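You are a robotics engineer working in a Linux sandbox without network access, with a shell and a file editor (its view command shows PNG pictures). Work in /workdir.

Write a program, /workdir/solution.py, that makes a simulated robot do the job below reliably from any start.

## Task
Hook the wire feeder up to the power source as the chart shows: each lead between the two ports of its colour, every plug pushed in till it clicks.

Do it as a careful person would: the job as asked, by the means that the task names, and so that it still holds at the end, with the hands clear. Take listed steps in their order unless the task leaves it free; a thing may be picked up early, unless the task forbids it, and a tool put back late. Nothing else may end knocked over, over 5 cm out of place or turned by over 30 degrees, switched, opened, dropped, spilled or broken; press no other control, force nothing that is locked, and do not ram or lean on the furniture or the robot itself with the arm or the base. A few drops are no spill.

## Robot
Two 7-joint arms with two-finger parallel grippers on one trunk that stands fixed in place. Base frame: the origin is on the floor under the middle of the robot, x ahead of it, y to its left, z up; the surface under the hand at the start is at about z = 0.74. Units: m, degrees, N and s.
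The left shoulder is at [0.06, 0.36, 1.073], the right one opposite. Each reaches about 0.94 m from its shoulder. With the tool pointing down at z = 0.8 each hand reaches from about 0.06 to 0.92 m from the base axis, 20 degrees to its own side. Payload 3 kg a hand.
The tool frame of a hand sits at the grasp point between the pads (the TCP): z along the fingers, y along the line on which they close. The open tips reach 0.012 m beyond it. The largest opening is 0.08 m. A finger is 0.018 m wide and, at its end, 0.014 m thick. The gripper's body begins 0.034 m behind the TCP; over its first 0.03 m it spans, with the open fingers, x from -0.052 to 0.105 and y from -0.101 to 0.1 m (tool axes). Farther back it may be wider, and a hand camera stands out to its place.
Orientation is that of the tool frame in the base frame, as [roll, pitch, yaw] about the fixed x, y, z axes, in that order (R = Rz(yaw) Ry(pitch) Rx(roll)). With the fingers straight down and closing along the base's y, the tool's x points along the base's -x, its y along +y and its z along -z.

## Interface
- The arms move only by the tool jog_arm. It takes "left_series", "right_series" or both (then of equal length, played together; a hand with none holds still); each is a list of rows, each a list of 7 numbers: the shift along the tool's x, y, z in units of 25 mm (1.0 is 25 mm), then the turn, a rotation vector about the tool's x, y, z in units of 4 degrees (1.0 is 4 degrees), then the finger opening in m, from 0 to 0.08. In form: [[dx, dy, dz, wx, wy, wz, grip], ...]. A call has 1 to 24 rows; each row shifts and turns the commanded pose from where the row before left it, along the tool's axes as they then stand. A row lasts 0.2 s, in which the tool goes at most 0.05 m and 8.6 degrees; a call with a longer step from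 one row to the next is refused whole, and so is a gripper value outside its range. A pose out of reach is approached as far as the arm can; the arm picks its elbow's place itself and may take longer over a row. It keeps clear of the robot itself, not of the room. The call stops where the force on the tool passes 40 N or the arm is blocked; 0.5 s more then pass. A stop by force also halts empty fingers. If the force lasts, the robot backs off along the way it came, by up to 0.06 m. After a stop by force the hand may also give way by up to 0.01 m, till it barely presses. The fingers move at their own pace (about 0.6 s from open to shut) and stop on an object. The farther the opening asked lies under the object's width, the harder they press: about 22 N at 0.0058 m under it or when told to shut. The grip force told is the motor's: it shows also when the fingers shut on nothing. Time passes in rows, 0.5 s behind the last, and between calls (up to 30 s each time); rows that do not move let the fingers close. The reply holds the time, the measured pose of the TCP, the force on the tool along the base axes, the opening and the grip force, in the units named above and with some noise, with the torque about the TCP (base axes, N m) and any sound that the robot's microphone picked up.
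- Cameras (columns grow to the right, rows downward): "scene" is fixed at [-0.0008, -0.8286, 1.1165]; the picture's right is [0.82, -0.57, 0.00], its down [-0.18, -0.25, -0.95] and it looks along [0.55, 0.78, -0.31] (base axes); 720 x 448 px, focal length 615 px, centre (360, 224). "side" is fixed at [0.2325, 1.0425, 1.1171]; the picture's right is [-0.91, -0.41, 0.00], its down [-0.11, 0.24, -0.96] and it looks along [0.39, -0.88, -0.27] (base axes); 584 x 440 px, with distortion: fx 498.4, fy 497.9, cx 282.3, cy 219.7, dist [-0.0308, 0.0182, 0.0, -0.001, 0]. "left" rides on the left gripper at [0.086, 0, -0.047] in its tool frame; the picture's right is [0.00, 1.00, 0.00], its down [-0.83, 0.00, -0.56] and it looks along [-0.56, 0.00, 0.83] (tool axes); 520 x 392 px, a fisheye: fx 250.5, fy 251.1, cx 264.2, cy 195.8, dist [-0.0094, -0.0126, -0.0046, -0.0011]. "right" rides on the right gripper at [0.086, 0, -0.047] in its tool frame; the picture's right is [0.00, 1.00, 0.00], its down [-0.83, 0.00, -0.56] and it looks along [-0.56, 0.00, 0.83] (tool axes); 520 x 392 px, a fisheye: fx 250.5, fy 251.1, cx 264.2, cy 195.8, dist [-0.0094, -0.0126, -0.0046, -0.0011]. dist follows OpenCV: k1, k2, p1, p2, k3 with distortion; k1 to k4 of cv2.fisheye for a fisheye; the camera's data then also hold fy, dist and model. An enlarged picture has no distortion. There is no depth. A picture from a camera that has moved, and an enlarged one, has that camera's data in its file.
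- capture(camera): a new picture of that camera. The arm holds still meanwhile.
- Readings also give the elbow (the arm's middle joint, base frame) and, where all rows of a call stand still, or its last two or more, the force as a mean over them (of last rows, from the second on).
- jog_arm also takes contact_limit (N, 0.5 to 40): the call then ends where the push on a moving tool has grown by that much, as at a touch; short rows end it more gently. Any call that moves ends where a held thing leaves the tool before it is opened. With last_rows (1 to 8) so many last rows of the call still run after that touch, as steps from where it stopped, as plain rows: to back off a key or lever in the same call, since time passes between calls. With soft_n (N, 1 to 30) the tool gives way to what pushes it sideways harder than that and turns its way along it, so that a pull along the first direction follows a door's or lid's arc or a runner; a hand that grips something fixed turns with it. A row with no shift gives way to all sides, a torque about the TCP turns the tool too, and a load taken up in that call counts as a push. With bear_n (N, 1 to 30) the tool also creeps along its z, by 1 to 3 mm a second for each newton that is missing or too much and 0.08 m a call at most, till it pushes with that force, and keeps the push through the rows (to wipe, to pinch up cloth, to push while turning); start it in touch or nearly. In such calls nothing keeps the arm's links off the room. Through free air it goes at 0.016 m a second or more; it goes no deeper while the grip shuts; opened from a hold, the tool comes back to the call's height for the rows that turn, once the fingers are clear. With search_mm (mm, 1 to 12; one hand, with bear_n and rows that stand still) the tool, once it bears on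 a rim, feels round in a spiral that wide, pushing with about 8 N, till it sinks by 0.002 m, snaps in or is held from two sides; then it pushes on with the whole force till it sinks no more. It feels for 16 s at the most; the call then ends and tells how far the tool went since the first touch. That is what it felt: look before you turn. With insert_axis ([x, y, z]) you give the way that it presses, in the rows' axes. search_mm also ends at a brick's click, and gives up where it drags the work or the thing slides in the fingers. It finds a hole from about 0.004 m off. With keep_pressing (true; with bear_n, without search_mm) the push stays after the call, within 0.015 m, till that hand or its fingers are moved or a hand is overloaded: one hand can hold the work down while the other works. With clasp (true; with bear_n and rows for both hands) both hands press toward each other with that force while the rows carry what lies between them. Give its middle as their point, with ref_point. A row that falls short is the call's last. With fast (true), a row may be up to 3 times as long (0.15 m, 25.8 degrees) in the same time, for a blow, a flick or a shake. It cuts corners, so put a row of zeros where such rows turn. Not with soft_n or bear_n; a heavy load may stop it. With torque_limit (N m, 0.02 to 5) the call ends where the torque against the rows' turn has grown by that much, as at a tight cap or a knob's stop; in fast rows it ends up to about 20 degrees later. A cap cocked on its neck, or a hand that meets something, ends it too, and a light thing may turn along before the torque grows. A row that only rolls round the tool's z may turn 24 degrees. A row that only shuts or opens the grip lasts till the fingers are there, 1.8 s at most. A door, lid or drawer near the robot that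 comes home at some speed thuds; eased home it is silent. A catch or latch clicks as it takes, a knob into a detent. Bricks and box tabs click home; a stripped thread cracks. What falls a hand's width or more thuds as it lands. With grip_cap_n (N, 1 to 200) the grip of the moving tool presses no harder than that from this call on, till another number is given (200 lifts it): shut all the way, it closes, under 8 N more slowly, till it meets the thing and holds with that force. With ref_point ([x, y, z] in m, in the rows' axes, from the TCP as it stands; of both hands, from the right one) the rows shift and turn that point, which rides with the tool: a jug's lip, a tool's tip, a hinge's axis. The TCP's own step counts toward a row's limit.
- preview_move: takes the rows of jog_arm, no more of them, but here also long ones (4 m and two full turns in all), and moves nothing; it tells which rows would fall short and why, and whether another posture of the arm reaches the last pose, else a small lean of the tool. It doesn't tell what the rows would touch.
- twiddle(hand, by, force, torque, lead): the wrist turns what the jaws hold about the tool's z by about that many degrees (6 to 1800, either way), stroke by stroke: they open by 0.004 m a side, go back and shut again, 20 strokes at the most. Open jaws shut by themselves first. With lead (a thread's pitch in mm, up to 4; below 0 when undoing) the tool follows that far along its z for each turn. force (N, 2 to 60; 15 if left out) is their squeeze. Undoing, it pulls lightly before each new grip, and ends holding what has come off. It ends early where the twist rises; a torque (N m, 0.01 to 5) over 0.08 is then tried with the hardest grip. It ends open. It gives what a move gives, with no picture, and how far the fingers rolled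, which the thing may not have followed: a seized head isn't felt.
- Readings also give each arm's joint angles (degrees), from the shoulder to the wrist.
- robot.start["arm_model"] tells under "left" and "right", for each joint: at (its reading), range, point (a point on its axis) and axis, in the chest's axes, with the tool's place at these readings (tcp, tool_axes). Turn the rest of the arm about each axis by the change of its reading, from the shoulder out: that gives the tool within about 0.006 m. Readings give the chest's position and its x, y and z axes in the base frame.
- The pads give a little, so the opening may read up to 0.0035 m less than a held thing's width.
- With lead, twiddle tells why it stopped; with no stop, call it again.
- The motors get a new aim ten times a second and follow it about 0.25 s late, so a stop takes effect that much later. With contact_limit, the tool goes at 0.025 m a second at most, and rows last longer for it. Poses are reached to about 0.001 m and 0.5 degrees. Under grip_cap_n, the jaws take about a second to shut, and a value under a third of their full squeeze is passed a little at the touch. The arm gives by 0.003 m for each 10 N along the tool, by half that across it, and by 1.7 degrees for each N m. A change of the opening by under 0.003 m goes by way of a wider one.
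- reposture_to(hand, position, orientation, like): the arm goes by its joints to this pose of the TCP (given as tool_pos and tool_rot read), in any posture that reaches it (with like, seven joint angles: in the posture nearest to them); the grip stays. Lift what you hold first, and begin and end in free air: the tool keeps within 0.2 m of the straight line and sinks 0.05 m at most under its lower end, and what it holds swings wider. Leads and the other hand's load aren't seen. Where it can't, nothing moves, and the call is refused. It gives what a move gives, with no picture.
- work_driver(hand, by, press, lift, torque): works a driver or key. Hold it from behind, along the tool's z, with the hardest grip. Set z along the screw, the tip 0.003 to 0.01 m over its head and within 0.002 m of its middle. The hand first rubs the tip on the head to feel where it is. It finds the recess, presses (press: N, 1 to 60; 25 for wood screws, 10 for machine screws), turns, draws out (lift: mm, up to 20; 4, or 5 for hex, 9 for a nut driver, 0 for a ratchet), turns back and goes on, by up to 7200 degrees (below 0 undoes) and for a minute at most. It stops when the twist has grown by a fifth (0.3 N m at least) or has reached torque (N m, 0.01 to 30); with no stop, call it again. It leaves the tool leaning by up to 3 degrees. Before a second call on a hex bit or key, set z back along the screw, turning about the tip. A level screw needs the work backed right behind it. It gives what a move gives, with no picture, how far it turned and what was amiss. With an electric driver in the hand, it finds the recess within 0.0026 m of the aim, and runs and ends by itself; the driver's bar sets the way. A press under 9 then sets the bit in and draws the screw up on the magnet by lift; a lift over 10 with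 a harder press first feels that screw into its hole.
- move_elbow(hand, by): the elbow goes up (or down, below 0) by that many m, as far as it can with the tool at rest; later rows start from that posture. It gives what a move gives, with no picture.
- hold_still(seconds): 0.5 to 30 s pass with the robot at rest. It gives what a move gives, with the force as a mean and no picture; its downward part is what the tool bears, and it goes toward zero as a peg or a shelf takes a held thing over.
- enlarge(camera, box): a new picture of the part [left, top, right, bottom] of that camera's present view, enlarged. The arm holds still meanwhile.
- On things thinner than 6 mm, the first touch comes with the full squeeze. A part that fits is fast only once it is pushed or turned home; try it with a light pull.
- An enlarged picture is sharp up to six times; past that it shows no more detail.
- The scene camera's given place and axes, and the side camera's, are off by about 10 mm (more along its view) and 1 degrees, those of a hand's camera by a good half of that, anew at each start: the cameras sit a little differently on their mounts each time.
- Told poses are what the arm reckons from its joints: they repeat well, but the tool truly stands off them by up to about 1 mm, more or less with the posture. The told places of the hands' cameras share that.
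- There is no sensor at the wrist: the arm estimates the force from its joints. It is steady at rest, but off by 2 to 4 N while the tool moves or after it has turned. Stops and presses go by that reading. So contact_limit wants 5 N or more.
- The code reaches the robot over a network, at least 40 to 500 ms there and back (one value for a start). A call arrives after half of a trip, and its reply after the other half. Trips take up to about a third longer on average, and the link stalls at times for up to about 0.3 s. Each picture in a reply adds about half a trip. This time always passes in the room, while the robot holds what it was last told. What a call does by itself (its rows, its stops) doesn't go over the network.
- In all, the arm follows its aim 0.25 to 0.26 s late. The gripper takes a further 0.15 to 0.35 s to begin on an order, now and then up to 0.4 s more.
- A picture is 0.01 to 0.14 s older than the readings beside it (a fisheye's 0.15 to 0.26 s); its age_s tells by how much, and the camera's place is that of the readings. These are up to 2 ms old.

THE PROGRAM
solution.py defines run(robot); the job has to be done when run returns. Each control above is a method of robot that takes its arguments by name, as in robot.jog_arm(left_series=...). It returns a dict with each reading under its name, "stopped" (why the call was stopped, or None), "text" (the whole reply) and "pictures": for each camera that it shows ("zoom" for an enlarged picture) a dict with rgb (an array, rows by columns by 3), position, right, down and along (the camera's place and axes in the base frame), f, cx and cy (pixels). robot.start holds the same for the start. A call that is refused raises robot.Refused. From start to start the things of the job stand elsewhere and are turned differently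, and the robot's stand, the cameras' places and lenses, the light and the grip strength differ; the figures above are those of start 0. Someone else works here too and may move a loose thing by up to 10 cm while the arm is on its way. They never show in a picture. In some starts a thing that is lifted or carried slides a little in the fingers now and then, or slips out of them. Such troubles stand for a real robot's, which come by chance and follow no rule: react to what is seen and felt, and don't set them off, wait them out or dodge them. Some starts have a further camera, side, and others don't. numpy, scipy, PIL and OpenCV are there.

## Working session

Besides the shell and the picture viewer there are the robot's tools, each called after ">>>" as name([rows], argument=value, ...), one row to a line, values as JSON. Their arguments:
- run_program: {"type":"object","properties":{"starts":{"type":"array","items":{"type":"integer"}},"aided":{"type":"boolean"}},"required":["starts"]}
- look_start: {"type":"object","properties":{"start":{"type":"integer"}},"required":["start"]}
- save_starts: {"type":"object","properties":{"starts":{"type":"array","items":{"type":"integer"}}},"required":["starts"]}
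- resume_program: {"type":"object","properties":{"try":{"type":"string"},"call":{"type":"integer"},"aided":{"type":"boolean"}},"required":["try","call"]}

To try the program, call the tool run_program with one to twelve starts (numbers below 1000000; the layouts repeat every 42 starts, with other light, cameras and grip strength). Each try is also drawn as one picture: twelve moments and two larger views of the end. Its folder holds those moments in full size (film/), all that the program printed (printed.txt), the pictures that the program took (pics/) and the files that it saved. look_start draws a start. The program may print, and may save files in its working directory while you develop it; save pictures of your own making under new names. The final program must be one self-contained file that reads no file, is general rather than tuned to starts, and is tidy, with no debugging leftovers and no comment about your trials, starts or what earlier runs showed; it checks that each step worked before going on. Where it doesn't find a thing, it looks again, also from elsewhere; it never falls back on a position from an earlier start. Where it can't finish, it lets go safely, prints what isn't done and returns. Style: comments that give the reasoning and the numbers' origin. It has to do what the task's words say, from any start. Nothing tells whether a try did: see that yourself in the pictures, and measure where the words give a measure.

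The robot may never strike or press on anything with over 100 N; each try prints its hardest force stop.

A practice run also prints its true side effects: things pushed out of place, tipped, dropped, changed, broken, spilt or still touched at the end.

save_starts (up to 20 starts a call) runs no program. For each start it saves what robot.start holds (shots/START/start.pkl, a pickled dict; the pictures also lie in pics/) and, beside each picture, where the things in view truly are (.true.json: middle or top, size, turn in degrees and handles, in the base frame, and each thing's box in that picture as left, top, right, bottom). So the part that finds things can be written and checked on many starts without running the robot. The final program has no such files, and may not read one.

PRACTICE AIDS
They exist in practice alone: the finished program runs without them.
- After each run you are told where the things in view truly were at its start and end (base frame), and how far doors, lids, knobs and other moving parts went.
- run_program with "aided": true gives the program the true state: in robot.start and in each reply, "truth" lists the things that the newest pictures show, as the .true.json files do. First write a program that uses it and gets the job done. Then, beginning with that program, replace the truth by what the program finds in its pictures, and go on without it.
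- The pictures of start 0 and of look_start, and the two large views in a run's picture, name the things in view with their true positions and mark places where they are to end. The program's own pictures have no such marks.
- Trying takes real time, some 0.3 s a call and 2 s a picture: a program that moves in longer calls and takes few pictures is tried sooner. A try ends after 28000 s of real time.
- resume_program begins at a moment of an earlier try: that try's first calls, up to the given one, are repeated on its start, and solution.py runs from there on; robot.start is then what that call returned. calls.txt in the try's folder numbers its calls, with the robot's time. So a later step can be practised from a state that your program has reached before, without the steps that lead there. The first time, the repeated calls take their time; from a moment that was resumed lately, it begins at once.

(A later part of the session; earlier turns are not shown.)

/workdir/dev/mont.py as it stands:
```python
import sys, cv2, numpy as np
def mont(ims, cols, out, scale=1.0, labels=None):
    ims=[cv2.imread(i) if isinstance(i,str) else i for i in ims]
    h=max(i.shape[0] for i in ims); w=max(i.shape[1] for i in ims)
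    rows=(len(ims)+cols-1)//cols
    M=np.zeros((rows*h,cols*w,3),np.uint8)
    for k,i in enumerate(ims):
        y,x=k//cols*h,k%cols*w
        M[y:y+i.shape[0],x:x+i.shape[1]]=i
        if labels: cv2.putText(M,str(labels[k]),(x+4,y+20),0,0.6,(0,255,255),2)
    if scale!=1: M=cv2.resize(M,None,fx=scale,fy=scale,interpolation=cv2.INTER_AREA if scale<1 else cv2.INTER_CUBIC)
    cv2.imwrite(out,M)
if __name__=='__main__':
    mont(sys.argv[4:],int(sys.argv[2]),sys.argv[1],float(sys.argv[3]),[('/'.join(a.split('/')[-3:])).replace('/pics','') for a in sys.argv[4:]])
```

View /tmp/m1.png

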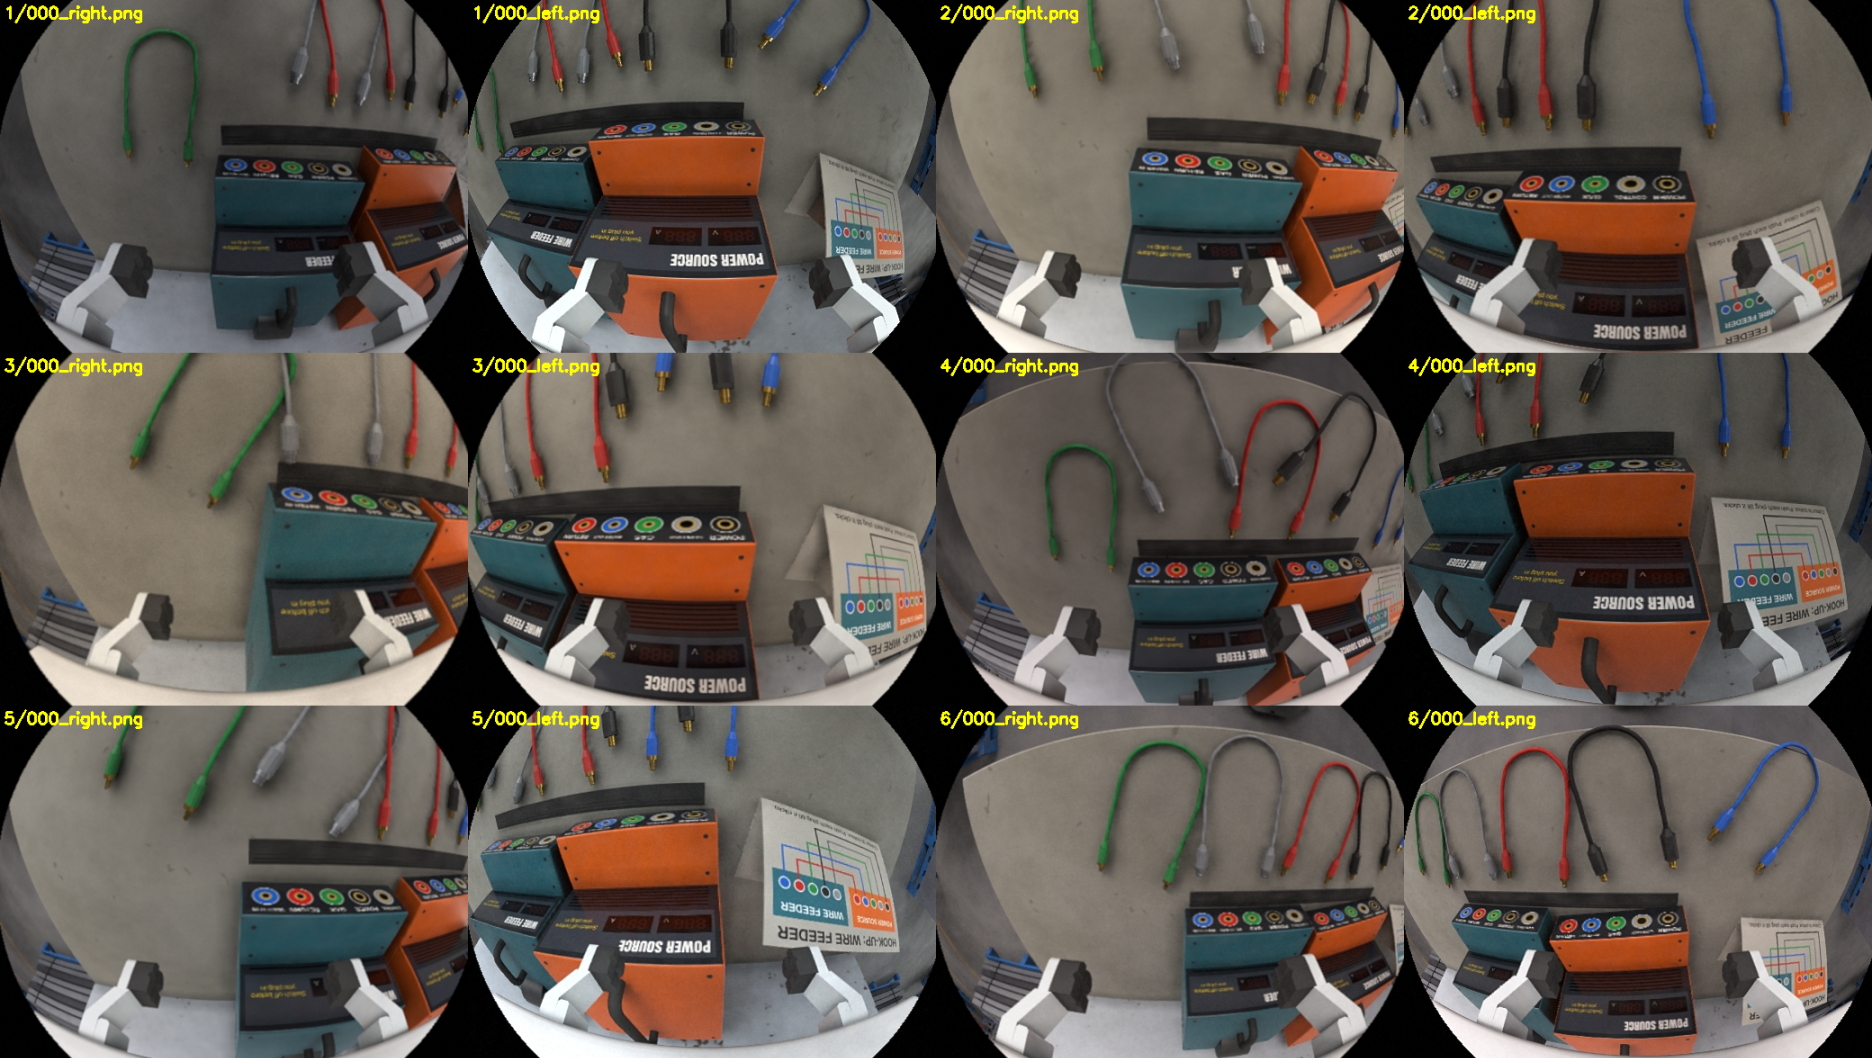

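```bash
cd /workdir; cat > dev/lib0.py <<'E'
import numpy as np, cv2, pickle, time
from scipy.spatial.transform import Rotation as Rot
def pose(r,h): return np.array(r[h+'_tool_pos'],float), Rot.from_euler('xyz',r[h+'_tool_rot'],degrees=True).as_matrix()
def down(yaw=0,tilt=0):
    return Rot.from_euler('z',yaw,degrees=True).as_matrix()@Rot.from_euler('y',-tilt,degrees=True).as_matrix()@np.diag([-1.,1,-1])
def rows(p,R,p1,R1,g,step=0.04,turn=7):
    rv=Rot.from_matrix(R.T@R1).as_rotvec()
    n=int(max(1,np.ceil(np.linalg.norm(p1-p)/step),np.ceil(np.degrees(np.linalg.norm(rv))/turn)))
    out=[]
    for i in range(n):
        Ri=R@Rot.from_rotvec(rv*i/n).as_matrix()
        out.append([*map(float,Ri.T@(p1-p)/n/0.025),*map(float,np.degrees(rv)/n/4),float(g)])
    return out
class B:
    def __init__(s,robot):
        s.robot=robot; s.r=robot.start; s.g={h:min(0.08,s.r[h+'_finger_gap']) if s.r[h+'_grip_force']<3 else 0 for h in('left','right')}; s.log=[]
    def go(s,h,p,R=None,g=None,step=0.04,**kw):
        p0,R0=pose(s.r,h)
        if R is None: R=R0
        if g is not None: s.g[h]=g
        rs=rows(p0,R0,np.array(p,float),R,s.g[h],step)
        for i in range(0,len(rs),24):
            s.jog(h,rs[i:i+24],**kw)
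            if s.r['stopped']: break
        return s.r
    def jog(s,h,rs,**kw):
        s.r=s.robot.jog_arm(**{h+'_series':rs},**kw); s.show(h); return s.r
    def show(s,h):
        r=s.r
        print(r['clock'],h,r[h+'_tool_pos'],r[h+'_tool_rot'],'F',r[h+'_contact_force'],'T',r[h+'_ft_torque'],'gap',r[h+'_finger_gap'],r[h+'_grip_force'],r['stopped'],{k:v for k,v in r.items() if k not in s.robot.start and k!='truth'},list(r.get('pictures',{})))
    def cap(s,h,box=None):
        r=s.robot.capture(camera=h) if box is None else s.robot.enlarge(camera=h,box=[int(v) for v in box])
        s.log.append((dict(s.r,pictures=None),r)); return r
    def save(s): pickle.dump(s.log,open('log.pkl','wb'))
E
cat dev/lib0.py - > solution.py <<'E'
def run(robot):
    b=B(robot)
    print(robot.start['truth'])
    r=b.cap('side',[0,160,240,370]); print(r['text']); print({k:v for k,v in r['pictures']['zoom'].items() if k!='rgb'}, r['pictures']['zoom']['rgb'].shape); print(r.keys())
    b.cap('scene',[400,140,560,290])
    b.go('left',[0.5,0.3,1.0])
    print(b.r['text'])
    b.go('right',[0.58,-0.16,0.86],down(0,15))
    r=b.cap('right'); print(r['text']); print(r['truth'])
    r=b.cap('right',[160,100,360,250]); print(r['text']); print({k:v for k,v in r['pictures']['zoom'].items() if k!='rgb'}, r['pictures']['zoom']['rgb'].shape)
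    b.go('right',[0.63,-0.10,0.81],down(0,10))
    b.cap('right')
    b.cap('right',[160,150,360,300])
    b.go('right',[0.563,-0.234,0.80],down(21,0))
    b.cap('right')
    b.cap('right',[200,40,330,160])
    b.go('left',[0.494,0.12,0.80],down(0,0))
    b.cap('left')
    b.cap('left',[170,30,370,170])
    b.save()
E
```

```text
(no output)
```

>>> run_program(starts=[0], aided=true)

```text
start 0: the program ran to its end; ended at 9 s after 15 calls; force stops 0; side effects: none; picture: runs/002_start0/film.png
truly, at the start (base frame, m): blue water hose middle [0.369, 0.22, 0.744]; blue plug middle [0.505, 0.276, 0.749], turned -93.0 degrees; blue plug middle [0.5, 0.152, 0.749], turned -93.0 degrees; black welding cable middle [0.358, 0.043, 0.743]; black plug middle [0.494, 0.097, 0.752], turned -94.0 degrees; black plug middle [0.487, -0.027, 0.753], turned -93.0 degrees; red water hose middle [0.471, -0.033, 0.745]; red plug middle [0.602, 0.037, 0.749], turned -87.0 degrees; red plug middle [0.609, -0.087, 0.749], turned -87.0 degrees; grey control lead middle [0.418, -0.223, 0.745]; grey plug middle [0.519, -0.118, 0.751], turned -69.0 degrees; grey plug middle [0.563, -0.234, 0.751], turned -69.0 degrees; green gas hose middle [0.373, -0.302, 0.747]; green plug middle [0.516, -0.325, 0.749], turned -127.0 degrees; green plug middle [0.449, -0.432, 0.749], turned -122.0 degrees; power source middle [0.874, 0.132, 0.886], turned -88.0 degrees
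truly, at the end (base frame, m): blue water hose middle [0.369, 0.22, 0.744]; blue plug middle [0.505, 0.276, 0.749], turned -93.0 degrees; blue plug middle [0.5, 0.152, 0.749], turned -93.0 degrees; black welding cable middle [0.358, 0.043, 0.743]; black plug middle [0.494, 0.097, 0.752], turned -94.0 degrees; black plug middle [0.487, -0.027, 0.753], turned -93.0 degrees; red water hose middle [0.471, -0.033, 0.745]; red plug middle [0.602, 0.037, 0.749], turned -87.0 degrees; red plug middle [0.609, -0.087, 0.749], turned -87.0 degrees; grey control lead middle [0.418, -0.223, 0.745]; grey plug middle [0.519, -0.118, 0.751], turned -69.0 degrees; grey plug middle [0.563, -0.234, 0.751], turned -69.0 degrees; green gas hose middle [0.373, -0.302, 0.747]; green plug middle [0.516, -0.325, 0.749], turned -127.0 degrees; green plug middle [0.449, -0.432, 0.749], turned -122.0 degrees; wire feeder middle [0.875, -0.159, 0.866], turned -90.0 degrees
'yaw': -93.0, 'tilt': 88, 'foot_top_z': [0.739, 0.766]}, {'name': 'red water hose', 'centre': [0.471, -0.033, 0.745], 'corners': [[0.578, -0.089, 0.749], [0.571, 0.035, 0.749], [0.409, 0.008, 0.744], [0.412, -0.082, 0.743]], 'top_z': 0.75}, {'name': 'red plug', 'centre': [0.602, 0.037, 0.749], 'size': [0.019, 0.019, 0.066], 'yaw': -87.0, 'tilt': 90, 'foot_top_z': [0.74, 0.759]}, {'name': 'red plug', 'centre': [0.609, -0.087, 0.749], 'size': [0.019, 0.019, 0.066], 'yaw': -87.0, 'tilt': 90, 'foot_top_z': [0.74, 0.759]}, {'name': 'grey control lead', 'centre': [0.418, -0.223, 0.745], 'corners': [[0.536, -0.244, 0.751], [0.492, -0.128, 0.751], [0.343, -0.208, 0.743], [0.379, -0.285, 0.743]], 'top_z': 0.752}, {'name': 'grey plug', 'centre': [0.519, -0.118, 0.751], 'size': [0.022, 0.021, 0.062], 'yaw': -69.0, 'tilt': 90, 'foot_top_z':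 [0.74, 0.761]}, {'name': 'grey plug', 'centre': [0.563, -0.234, 0.751], 'size': [0.022, 0.021, 0.062], 'yaw': -69.0, 'tilt': 90, 'foot_top_z': [0.74, 0.761]}, {'name': 'green gas hose', 'centre': [0.373, -0.302, 0.747], 'corners': [[0.492, -0.307, 0.749], [0.347, -0.228, 0.75], [0.298, -0.307, 0.742], [0.423, -0.415, 0.749]], 'top_z': 0.75}, {'name': 'green plug', 'centre': [0.516, -0.325, 0.749], 'size': [0.018, 0.018, 0.064], 'yaw': -127.0, 'tilt': 90, 'foot_top_z': [0.74, 0.758]}, {'name': 'green plug', 'centre': [0.449, -0.432, 0.749], 'size': [0.018, 0.018, 0.064], 'yaw': -122.0, 'tilt': 90, 'foot_top_z': [0.74, 0.758]}, {'name': 'wire feeder', 'centre': [0.875, -0.159, 0.866], 'size': [0.264, 0.39, 0.253], 'yaw': -90.0, 'tilt': 0, 'foot_top_z': [0.74, 0.993]}]
2.32 times; it has an f, cx and cy of its own
{'position': array([ 0.4849, -0.1601,  0.8844]), 'right': array([-1.2e-03,  1.0e+00,  7.0e-04]), 'down': array([6.559e-01, 3.000e-04, 7.548e-01]), 'along': array([ 0.7548,  0.0014, -0.6559]), 'f': 580.2, 'cx': 272.2, 'cy': 316.9, 'age_s': 0.241} (520, 520, 3)
5.1 right [0.6309, -0.1003, 0.8098] [179.7, 10.2, 179.8] F [-1.0, 1.1, -0.2] T [-0.32, -0.32, -0.02] gap 0.0799 0.0 None {"right joints allow a turn about the tool's z of": [130.0, -280.0]} []
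6.8 right [0.5627, -0.2344, 0.8008] [-179.8, -0.1, -158.7] F [-1.8, -0.9, -1.3] T [-0.12, -0.42, -0.08] gap 0.0799 0.1 None {"right joints allow a turn about the tool's z of": [170.0, -240.0]} []
9.0 left [0.4945, 0.1196, 0.8002] [179.9, -0.1, -179.9] F [2.7, 0.5, 0.7] T [-0.03, 0.38, 0.07] gap 0.0799 0.1 None {"left joints allow a turn about the tool's z of": [280.0, -130.0]} []
```

```bash
cd /workdir; ls; ls -R tries 2>/dev/null | head -80
```

```text
dev
pics
runs
shots
solution.py
start0
```

```bash
cd /workdir; ls -R runs | head -70; cut -c1-330 runs/002_start0/printed.txt; cat runs/002_start0/calls.txt | cut -c1-200; python dev/mont.py /tmp/m1.png 4 0.75 runs/002_start0/pics/*.png
```

```text
runs:
002_start0

runs/002_start0:
calls.txt
film
film.png
log.pkl
pics
printed.txt
solution.py

runs/002_start0/film:
00_0s.png
01_0s.png
02_0s.png
03_5s.png
04_5s.png
05_5s.png
06_5s.png
07_5s.png
08_5s.png
09_9s.png
10_9s.png
11_9s.png

runs/002_start0/pics:
000_left.json
000_left.png
000_right.json
000_right.png
000_scene.json
000_scene.png
000_side.json
000_side.png
001_zoom.json
001_zoom.png
002_zoom.json
002_zoom.png
005_right.json
005_right.png
006_zoom.json
006_zoom.png
009_right.json
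009_right.png
010_zoom.json
010_zoom.png
012_right.json
012_right.png
013_zoom.json
013_zoom.png
015_left.json
015_left.png
016_zoom.json
016_zoom.png
[{'name': 'blue water hose', 'centre': [0.369, 0.22, 0.744], 'corners': [[0.475, 0.277, 0.749], [0.31, 0.268, 0.741], [0.3, 0.184, 0.739], [0.469, 0.153, 0.749]], 'top_z': 0.75}, {'name': 'blue plug', 'centre': [0.505, 0.276, 0.749], 'size': [0.019, 0.019, 0.066], 'yaw': -93.0, 'tilt': 90, 'foot_top_z': [0.74, 0.759]}, {'name': 
2.09 times; it has an f, cx and cy of its own
{'position': array([0.2325, 1.0425, 1.1171]), 'right': array([-0.9134, -0.4071,  0.    ]), 'down': array([-0.109 ,  0.2445, -0.9635]), 'along': array([ 0.3923, -0.88  , -0.2677]), 'f': 1041.3, 'cx': 633.2, 'cy': 125.7, 'age_s': 0.077} (443, 584, 3)
dict_keys(['stopped', 'text', '2.09 times; it has an f, cx and cy of its own', 'truth', 'pictures'])
1.7 left [0.4991, 0.3001, 0.9994] [-179.8, 0.1, 180.0] F [2.4, 0.2, 1.1] T [0.02, 0.2, 0.03] gap 0.0799 0.0 None {"left joints allow a turn about the tool's z of": [220.0, -110.0]} []
clock: 1.7
left_tool_pos: [0.4991, 0.3001, 0.9994]
left_tool_rot: [-179.8, 0.1, 180.0]
left_contact_force: [2.4, 0.2, 1.1]
left_ft_torque: [0.02, 0.2, 0.03]
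left_finger_gap: 0.0799
left_grip_force: 0.0
left_joint angles: [7.2, -12.4, 0.5, 144.0, 0.4, 48.3, 7.4]
left_elbow: [0.072, 0.358, 1.3991]
right_tool_pos: [0.4954, -0.2544, 1.0408]
right_tool_rot: [180.0, 0.0, 180.0]
right_contact_force: [-0.1, 0.3, -0.6]
right_ft_torque: [-0.12, 0.1, -0.01]
right_finger_gap: 0.0799
right_grip_force: 0.1
right_joint angles: [5.6, -15.2, 7.8, 139.9, 2.5, 55.2, 11.7]
right_elbow: [0.055, -0.3491, 1.3989]
left joints allow a turn about the tool's z of: [220.0, -110.0]
chest position: [-0.0, -0.0002, 1.0729]
chest axes: [[1.0, 0.0, -0.0001], [0.0, 1.0, 0.0001], [0.0001, -0.0001, 1.0]]
3.6 right [0.5794, -0.1597, 0.8603] [-179.9, 14.8, -179.8] F [-1.3, -1.7, 0.0] T [-0.04, -0.28, 0.07] gap 0.0799 0.0 None {"right joints allow a turn about the tool's z of": [140.0, -280.0]} []
taken
[{'name': 'blue water hose', 'centre': [0.369, 0.22, 0.744], 'corners': [[0.475, 0.277, 0.749], [0.31, 0.268, 0.741], [0.3, 0.184, 0.739], [0.469, 0.153, 0.749]], 'top_z': 0.75}, {'name': 'blue plug', 'centre': [0.505, 0.276, 0.749], 'size': [0.019, 0.019, 0.066], 'yaw': -93.0, 'tilt': 90, 'foot_top_z': [0.74, 0.759]}, {'name': 
2.32 times; it has an f, cx and cy of its own
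{'position': array([ 0.4849, -0.1601,  0.8844]), 'right': array([-1.2e-03,  1.0e+00,  7.0e-04]), 'down': array([6.559e-01, 3.000e-04, 7.548e-01]), 'along': array([ 0.7548,  0.0014, -0.6559]), 'f': 580.2, 'cx': 272.2, 'cy': 316.9, 'age_s': 0.241} (520, 520, 3)
5.1 right [0.6309, -0.1003, 0.8098] [179.7, 10.2, 179.8] F [-1.0, 1.1, -0.2] T [-0.32, -0.32, -0.02] gap 0.0799 0.0 None {"right joints allow a turn about the tool's z of": [130.0, -280.0]} []
6.8 right [0.5627, -0.2344, 0.8008] [-179.8, -0.1, -158.7] F [-1.8, -0.9, -1.3] T [-0.12, -0.42, -0.08] gap 0.0799 0.1 None {"right joints allow a turn about the tool's z of": [170.0, -240.0]} []
9.0 left [0.4945, 0.1196, 0.8002] [179.9, -0.1, -179.9] F [2.7, 0.5, 0.7] T [-0.03, 0.38, 0.07] gap 0.0799 0.1 None {"left joints allow a turn about the tool's z of": [280.0, -130.0]} []
1 0.1 s enlarge
2 0.2 s enlarge
3 1.7 s jog_arm
4 3.6 s jog_arm
5 3.7 s capture
6 3.8 s enlarge
7 5.1 s jog_arm
8 5.2 s capture
9 5.3 s enlarge
10 6.8 s jog_arm
11 6.8 s capture
12 7.0 s enlarge
13 9.0 s jog_arm
14 9.1 s capture
15 9.3 s enlarge
```

View /tmp/m1.png

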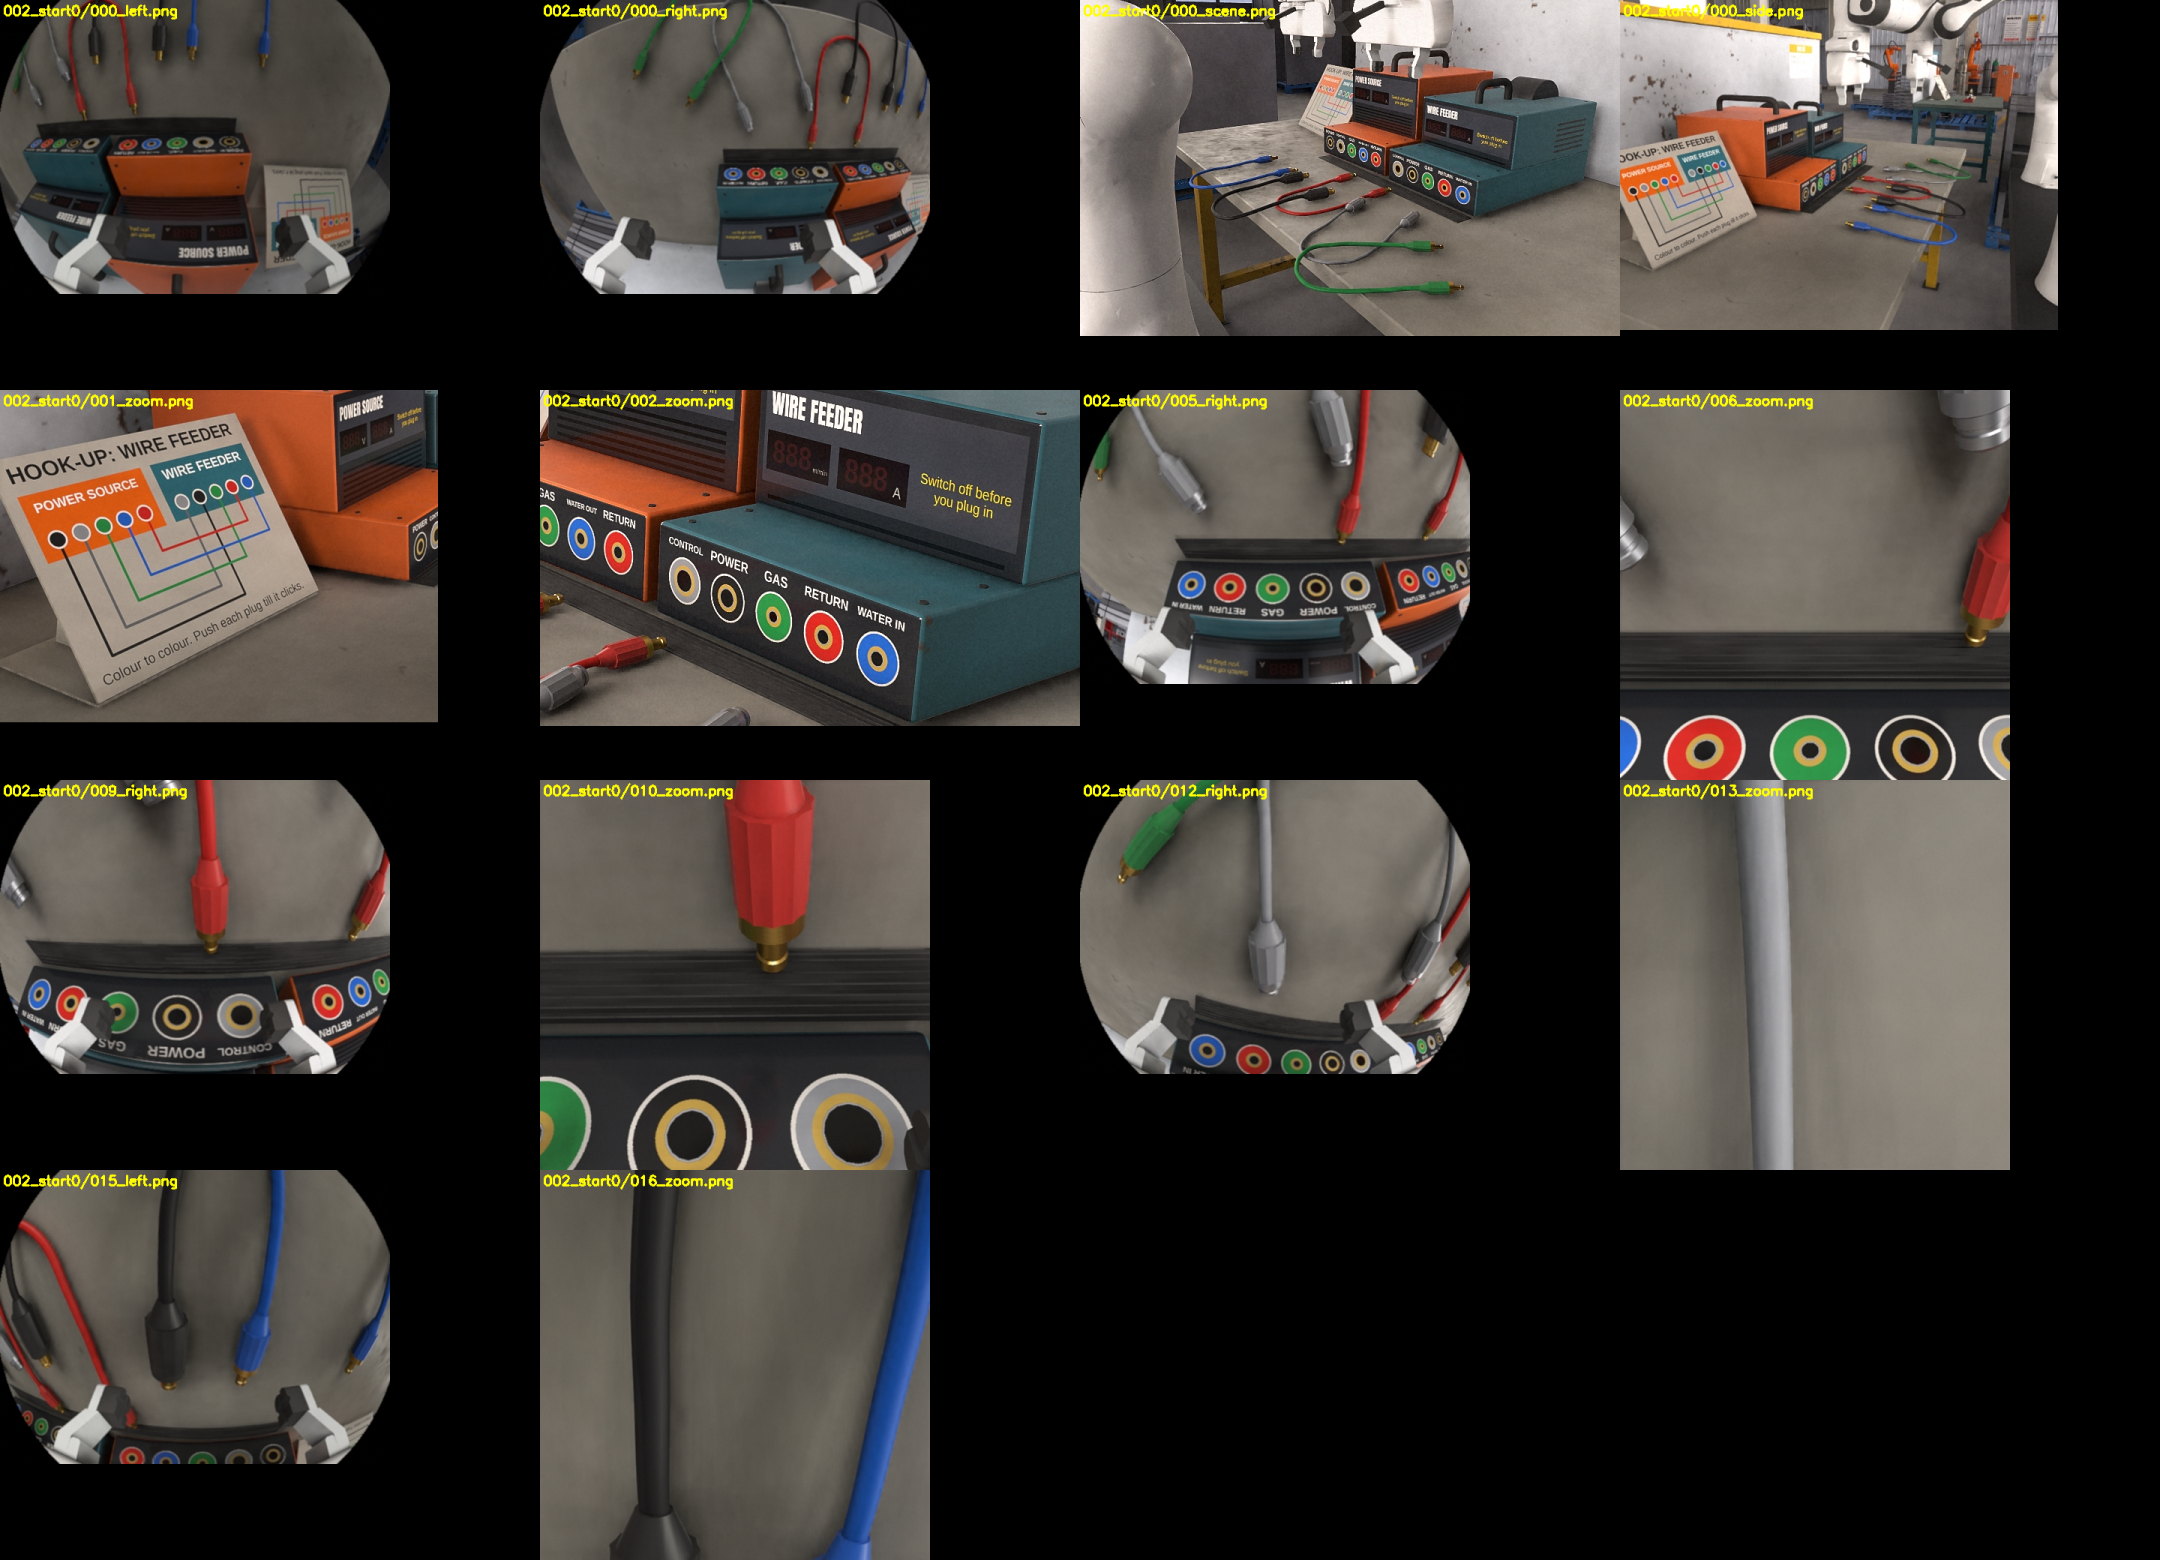

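```bash
cd /workdir; cat > dev/cam0.py <<'E'
import numpy as np, cv2, json
def load(p):
    d=json.load(open(p+'.json')); d={k:(np.array(v) if isinstance(v,list) else v) for k,v in d.items()}
    d['rgb']=cv2.imread(p+'.png')[:,:,::-1].copy(); return d
def project(c,P):
    R=np.array([c['right'],c['down'],c['along']]); q=(P-c['position'])@R.T
    x,y,z=q[...,0],q[...,1],q[...,2]
    if c.get('model')=='fisheye':
        r=np.hypot(x,y)+1e-12; t=np.arctan2(r,z); k=c['dist']; s=t*(1+k[0]*t**2+k[1]*t**4+k[2]*t**6+k[3]*t**8)/r
        a,b=x*s,y*s
    else: a,b=x/z,y/z
    return np.stack([c['f']*a+c['cx'],c.get('fy',c['f'])*b+c['cy']],-1)
def rect(c,o,u,v,w,h,res):
    X,Y=np.meshgrid(np.arange(w)*res,np.arange(h)*res)
    P=np.array(o)+X[...,None]*np.array(u)+Y[...,None]*np.array(v)
    m=project(c,P).astype(np.float32)-0.5
    return cv2.remap(c['rgb'],m[...,0],m[...,1],cv2.INTER_CUBIC)[:,:,::-1].copy()
def grid(im,step):
    im=im.copy()
    for x in range(0,im.shape[1],step): im[::4,x]=(0,255,255)
    for y in range(0,im.shape[0],step): im[y,::4]=(0,255,255)
    return im
E
cat > /tmp/a.py <<'E'
import sys; sys.path.insert(0,'dev')
from cam0 import *
from mont import mont
d='runs/002_start0/pics/'
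ims=[grid(rect(load(d+n),[0.68,-0.159+0.14,0.84],[0,-1,0],[0,0,-1],1120,440,0.00025),40) for n in ['005_right']]
def pl(n,c,yaw):
    u=np.array([np.cos(np.radians(yaw)),np.sin(np.radians(yaw)),0]); v=np.array([u[1],-u[0],0])
    return grid(rect(load(d+n),np.array(c)-0.05*u-0.02*v,u,v,560,240,1/6000),60)
p=[pl('009_right',[0.609,-0.087,0.749],3),pl('012_right',[0.563,-0.234,0.751],21),pl('015_left',[0.494,0.097,0.752],-4),pl('015_left',[0.5,0.152,0.749],-3),pl('012_right',[0.516,-0.325,0.749],-37),pl('005_right',[0.519,-0.118,0.751],21),pl('005_right',[0.487,-0.027,0.753],-3),pl('000_left',[0.494,0.097,0.752],-4)]
cv2.imwrite('/tmp/m1.png',np.vstack(ims+[np.hstack(p[i:i+2]) for i in (0,2,4,6)]))
E
python /tmp/a.py
```

```text
(no output)
```

View /tmp/m1.png

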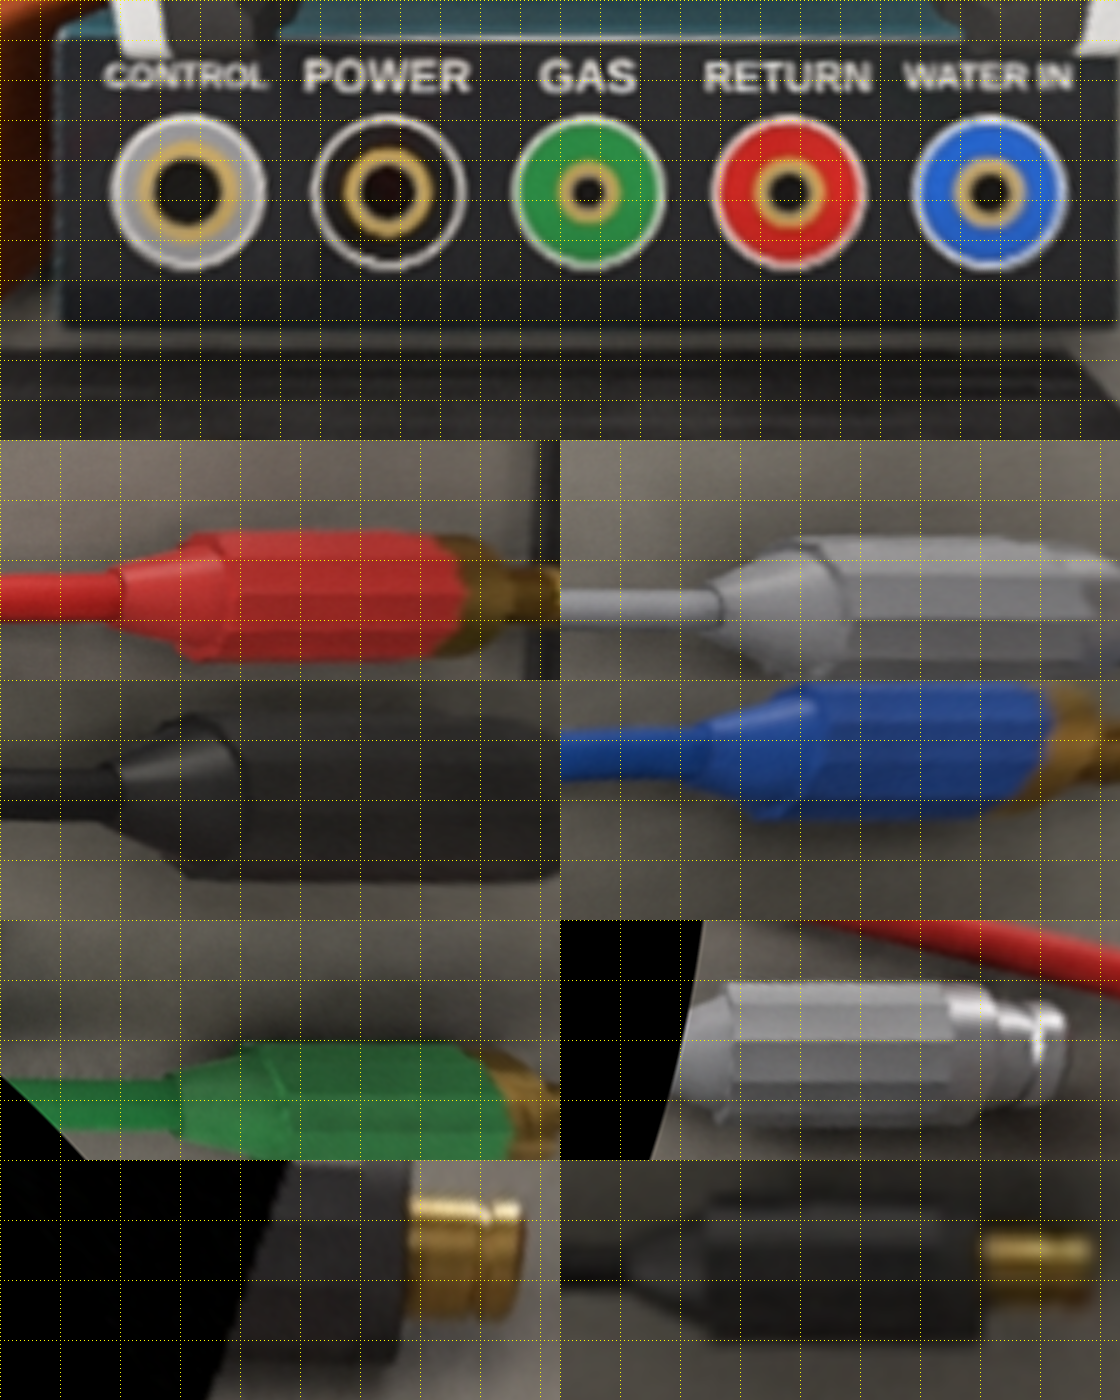

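```bash
cd /workdir; mkdir -p parts; cat > parts/10_geom.py <<'E'
import cv2
import numpy as np
from scipy import ndimage
from scipy.optimize import least_squares, linear_sum_assignment
from scipy.spatial.transform import Rotation

HANDS = ("left", "right")
OTHER = {"left": "right", "right": "left"}
SIDE = {"left": 1.0, "right": -1.0}
UP = np.array([0.0, 0.0, 1.0])
COLOURS = ("black", "grey", "green", "blue", "red")

BENCH_Z = 0.74        # as specified; the calibration refines it
PORT_HEIGHT = 0.045   # bore axis over the bench
PORT_PITCH = 0.050
RING_RADIUS = 0.0192  # outer edge of the white outline round each port


def heading(yaw):
    """Level unit vector at this yaw (degrees)."""
    return np.array([np.cos(np.radians(yaw)), np.sin(np.radians(yaw)), 0.0])


def yaw_of(vector):
    return float(np.degrees(np.arctan2(vector[1], vector[0])))


def wrap(angle):
    return (angle + 180.0) % 360.0 - 180.0


def unit(vector):
    return vector / (np.linalg.norm(vector, axis=-1, keepdims=True) + 1e-12)


def hand_axes(yaw=0.0, lean=0.0, roll=0.0):
    """Tool axes with the fingers down, the camera trailing and the tips leant forward."""
    turn = Rotation.from_euler("ZYX", [yaw, -lean, roll], degrees=True).as_matrix()
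    return turn @ np.diag([-1.0, 1.0, -1.0])


class View:
    """A hand camera's picture. `mount` is the calibrated error of the camera's told pose:
    a shift and a rotation vector, both in the camera's own axes."""

    def __init__(self, picture, mount):
        self.picture = picture
        self.rgb = np.ascontiguousarray(picture["rgb"])
        told = np.array([picture["right"], picture["down"], picture["along"]], float)
        self.position = np.asarray(picture["position"], float) + mount[:3] @ told
        self.axes = Rotation.from_rotvec(mount[3:6]).as_matrix().T @ told
        self.focal = np.array([picture["f"], picture.get("fy", picture["f"])], float)
        self.centre = np.array([picture["cx"], picture["cy"]], float) - 0.5
        self.model = picture.get("model")
        self.dist = picture.get("dist")

    def project(self, points):
        x, y, z = np.moveaxis((points - self.position) @ self.axes.T, -1, 0)
        if self.model == "fisheye":
            r = np.hypot(x, y) + 1e-12
            t = np.minimum(np.arctan2(r, z), 1.35)
            k, t2 = self.dist, t * t
            scale = t * (1 + t2 * (k[0] + t2 * (k[1] + t2 * (k[2] + t2 * k[3])))) / r
        else:
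            scale = 1.0 / np.maximum(z, 1e-4)
        return np.stack([x * scale, y * scale], -1) * self.focal + self.centre

    def sample(self, image, points):
        """Values of `image` (same size as the picture) at these points; 0 outside it."""
        pixels = self.project(points).astype(np.float32)
        return sample_pixels(image, pixels)


def sample_pixels(image, pixels):
    flat = pixels.reshape(-1, 2).astype(np.float32)
    padded = np.zeros((-(-len(flat) // 512) * 512, 2), np.float32)  # remap wants a 2-D map
    padded[:len(flat)] = flat
    values = cv2.remap(image, padded.reshape(-1, 512, 2), None, cv2.INTER_LINEAR)
    return values.reshape(len(padded), -1)[:len(flat)].reshape(pixels.shape[:-1] + image.shape[2:])

E
cat > parts/20_ports.py <<'E'

# ---------------------------------------------------------------- ports and calibration

def port_centres(panel):
    """The five bores of a panel (x, y, z of the middle one, yaw of the way in)."""
    return panel[:3] + np.arange(-2, 3)[:, None] * PORT_PITCH * heading(panel[3] + 90)


def log_grey(view):
    return np.log(view.rgb.astype(np.float32).mean(2) + 8)


def find_panels(view):
    """Rough (score, panel) pairs: rows of five bright outlines on dark with a dark bore."""
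    step = 0.002
    xs, ys = np.arange(0.35, 1.0, step), np.arange(-0.7, 0.7, step)
    grid = np.stack(np.broadcast_arrays(xs[:, None], ys[None, :], BENCH_Z + PORT_HEIGHT), -1)
    image = log_grey(view)
    bore = view.sample(image, grid)
    score = np.zeros(grid.shape[:2], np.float32)
    angles = np.linspace(0, 2 * np.pi, 12, endpoint=False)
    for angle in angles:
        out = np.array([0, np.cos(angle), np.sin(angle)])
        ring = view.sample(image, grid + out * (RING_RADIUS - 0.0012))
        beyond = view.sample(image, grid + out * (RING_RADIUS + 0.0035))
        score += np.tanh((ring - np.maximum(beyond, bore - 0.2)) / 0.3) * (beyond > 0) / len(angles)
    score = ndimage.maximum_filter(score, 3)
    best, best_yaw = np.full(score.shape, -1.0), np.zeros(score.shape)
    for yaw in range(-24, 25):
        shifts = np.rint(port_centres(np.array([0, 0, 0, yaw]))[:, :2] / step).astype(int)
        row = np.array([np.roll(score, tuple(-s), (0, 1)) for s in shifts])
        row = (row.mean(0) + row.min(0)) / 2
        best_yaw[row > best] = yaw
        best = np.maximum(best, row)
    found = []
    for _ in range(2):
        i, j = np.unravel_index(best.argmax(), best.shape)
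        found.append((best[i, j], np.append(grid[i, j], best_yaw[i, j])))
        best[:, np.abs(ys - ys[j]) < 0.24] = -1  # the machines are 0.264 m wide
    return found


def measure_ring(view, image, centre, yaw, slack):
    """Pixel of the middle of the port outline within `slack` of `centre`, or None.
    It works in the panel's plane, where the outline is a circle."""
    plane = np.array([heading(yaw + 90), UP])
    step = 0.0005
    half, reach = 46, int(slack / step)
    span = np.arange(-half - reach, half + reach + 1) * step
    flat = np.stack(np.meshgrid(span, span), -1)
    patch = view.sample(image, centre + flat @ plane)
    radius = np.linalg.norm(flat, axis=-1)[reach:-reach, reach:-reach] - RING_RADIUS
    edge = -radius * np.exp(-(radius / 0.0016) ** 2) / (radius + RING_RADIUS + 1e-4)
    match = cv2.matchTemplate(patch, edge.astype(np.float32), cv2.TM_CCORR)
    centre = centre + (np.array(cv2.minMaxLoc(match)[3]) - reach) * step @ plane
    # Harmonics 0 and 2 of the edge's radius take up errors of scale and slant; 1 is the offset.
    angles = np.linspace(0, 2 * np.pi, 72, endpoint=False)
    basis = np.stack([np.ones(72), np.cos(angles), np.sin(angles),
                      np.cos(2 * angles), np.sin(2 * angles)], 1)
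    radii = RING_RADIUS + np.linspace(-0.003, 0.003, 61)
    for _ in range(2):
        spokes = view.sample(image, centre + radii[None, :, None] * (basis[:, 1:3] @ plane)[:, None])
        fall = -ndimage.gaussian_filter1d(spokes, 4, axis=1, order=1, mode="nearest")
        at = radii[fall.argmax(1)]
        strong = (np.ptp(spokes, axis=1) > 0.3) & (fall.max(1) > 0.01) & (spokes.min(1) > 2)
        good = strong
        for limit in (0.0015, 0.0008, 0.0005, 0.0005):
            if good.sum() < 50:
                return None
            fit = np.linalg.lstsq(basis[good], at[good], rcond=None)[0]
            good = strong & (np.abs(basis @ fit - at) < limit)
        centre = centre + fit[1:3] @ plane
    return view.project(centre) if good.sum() >= 62 else None


def adjust(shots, panels, mounts):
    """Fit both panels and both camera mounts to the outlines in `shots` (hand, picture).
    Returns the panels, the mounts and the sightings (hand, picture, panel, port, pixel)."""
    def unpack(x):
        return ([np.array([*x[3 * m:3 * m + 2], x[6], x[3 * m + 2]]) for m in (0, 1)],
                {"left": x[7:13], "right": x[13:19]})

    def misfit(x):
        panels, mounts = unpack(x)
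        centres = np.array([port_centres(panel) for panel in panels])
        pixels = {id(picture): View(picture, mounts[hand]).project(centres) for hand, picture in shots}
        errors = [(pixels[id(picture)][m, k] - pixel) / 0.4 for _, picture, m, k, pixel in seen]
        # The mounts are specified to be off by some 6 mm and 0.6 degrees.
        return np.concatenate(errors + [mounts[hand] / np.repeat([0.006, 0.011], 3) for hand in HANDS])

    for slack in (0.018, 0.008):
        seen = []
        for hand, picture in shots:
            view = View(picture, mounts[hand])
            image = log_grey(view)
            for m, panel in enumerate(panels):
                for k, centre in enumerate(port_centres(panel)):
                    pixel = measure_ring(view, image, centre, panel[3], slack)
                    if pixel is not None:
                        seen.append((hand, picture, m, k, pixel))
        x = np.concatenate([panels[0][[0, 1, 3]], panels[1][[0, 1, 3]], panels[0][2:3],
                            mounts["left"], mounts["right"]])
        panels, mounts = unpack(least_squares(misfit, x, loss="soft_l1", x_scale="jac").x)
    seen = [s for s in seen if np.linalg.norm(
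        View(s[1], mounts[s[0]]).project(port_centres(panels[s[2]])[s[3]]) - s[4]) < 2]
    return panels, mounts, seen

E
cat parts/10_geom.py parts/20_ports.py dev/lib0.py - > solution.py <<'E'
def run(robot):
    b=B(robot)
    Z=np.zeros(6); shots=[]; found=[]
    home={'left':[0.38,0.22,0.98],'right':[0.38,-0.30,0.98]}
    for h in HANDS:
        b.go(h,home[h],hand_axes(0,5))
    for h in HANDS:
        p=b.cap(h)['pictures'][h]; shots.append((h,p)); f=find_panels(View(p,Z)); print(f); found+=f
    found.sort(key=lambda f:-f[0])
    a=found[0][1]; c=next(p for s,p in found if abs(p[1]-a[1])>0.2)
    panels=sorted([a,c],key=lambda p:-p[1])
    for h,panel in zip(HANDS,panels):
        o=OTHER[h]
        b.go(o,[0.35,SIDE[o]*0.5,1.0],hand_axes())
        for yaw,lean,roll,side,back,up in [(0,5,0,0,0.13,0.12),(35,10,0,0,0.17,0.10),(0,10,30,0.03,0.12,0.12),(0,30,0,0,0.14,0.11),(0,10,-30,-0.03,0.12,0.12),(-35,10,0,0,0.17,0.10),(0,-15,0,0,0.15,0.16),(0,8,0,0,0.08,0.05)]:
            p=panel[:3]-back*heading(panel[3]+yaw)+up*UP+side*heading(90)
            b.go(h,p,hand_axes(panel[3]+yaw,lean,roll))
            shots.append((h,b.cap(h)['pictures'][h]))
        for g in (0.04,0.02,0.0,0.08):
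            b.jog(h,[[0,0,0,0,0,0,g]]); b.cap(h)
        b.go(h,home[h],hand_axes())
    b.save()
    pickle.dump((shots,panels),open('cal.pkl','wb'))
    print(adjust(shots,panels,{h:Z for h in HANDS})[:2])
E
cat parts/10_geom.py parts/20_ports.py - > /tmp/a.py <<'E'
import pickle,time
for s in range(4):
    st=pickle.load(open(f'shots/{s}/start.pkl','rb'))
    for h in HANDS:
        t=time.time(); print(s,h,[(round(a,2),b.round(3)) for a,b in find_panels(View(st['pictures'][h],np.zeros(6)))],time.time()-t)
E
python /tmp/a.py
```

```text
0 left [(np.float64(0.92), array([0.684, 0.124, 0.785, 1.   ])), (np.float64(0.79), array([ 0.682, -0.168,  0.785,  0.   ]))] 0.41230177879333496
0 right [(np.float64(0.92), array([ 0.684, -0.164,  0.785,  0.   ])), (np.float64(0.68), array([0.682, 0.126, 0.785, 2.   ]))] 0.38678908348083496
1 left [(np.float64(0.84), array([0.522, 0.032, 0.785, 0.   ])), (np.float64(0.77), array([ 0.556, -0.26 ,  0.785, -4.   ]))] 0.39299464225769043
1 right [(np.float64(0.88), array([ 0.546, -0.248,  0.785, -3.   ])), (np.float64(0.55), array([0.512, 0.044, 0.785, 0.   ]))] 0.38979363441467285
2 left [(np.float64(0.99), array([0.672, 0.07 , 0.785, 0.   ])), (np.float64(0.84), array([ 0.694, -0.216,  0.785, -4.   ]))] 0.3892359733581543
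2 right [(np.float64(0.96), array([ 0.706, -0.222,  0.785, -5.   ])), (np.float64(0.62), array([ 0.692,  0.07 ,  0.785, -2.   ]))] 0.37192201614379883
3 left [(np.float64(0.99), array([0.63 , 0.122, 0.785, 0.   ])), (np.float64(0.78), array([ 0.632, -0.156,  0.785, -4.   ]))] 0.3649156093597412
3 right [(np.float64(0.8), array([ 0.626, -0.158,  0.785, -4.   ])), (np.float64(0.21), array([ 0.97 ,  0.13 ,  0.785, -5.   ]))] 0.3683047294616699
```

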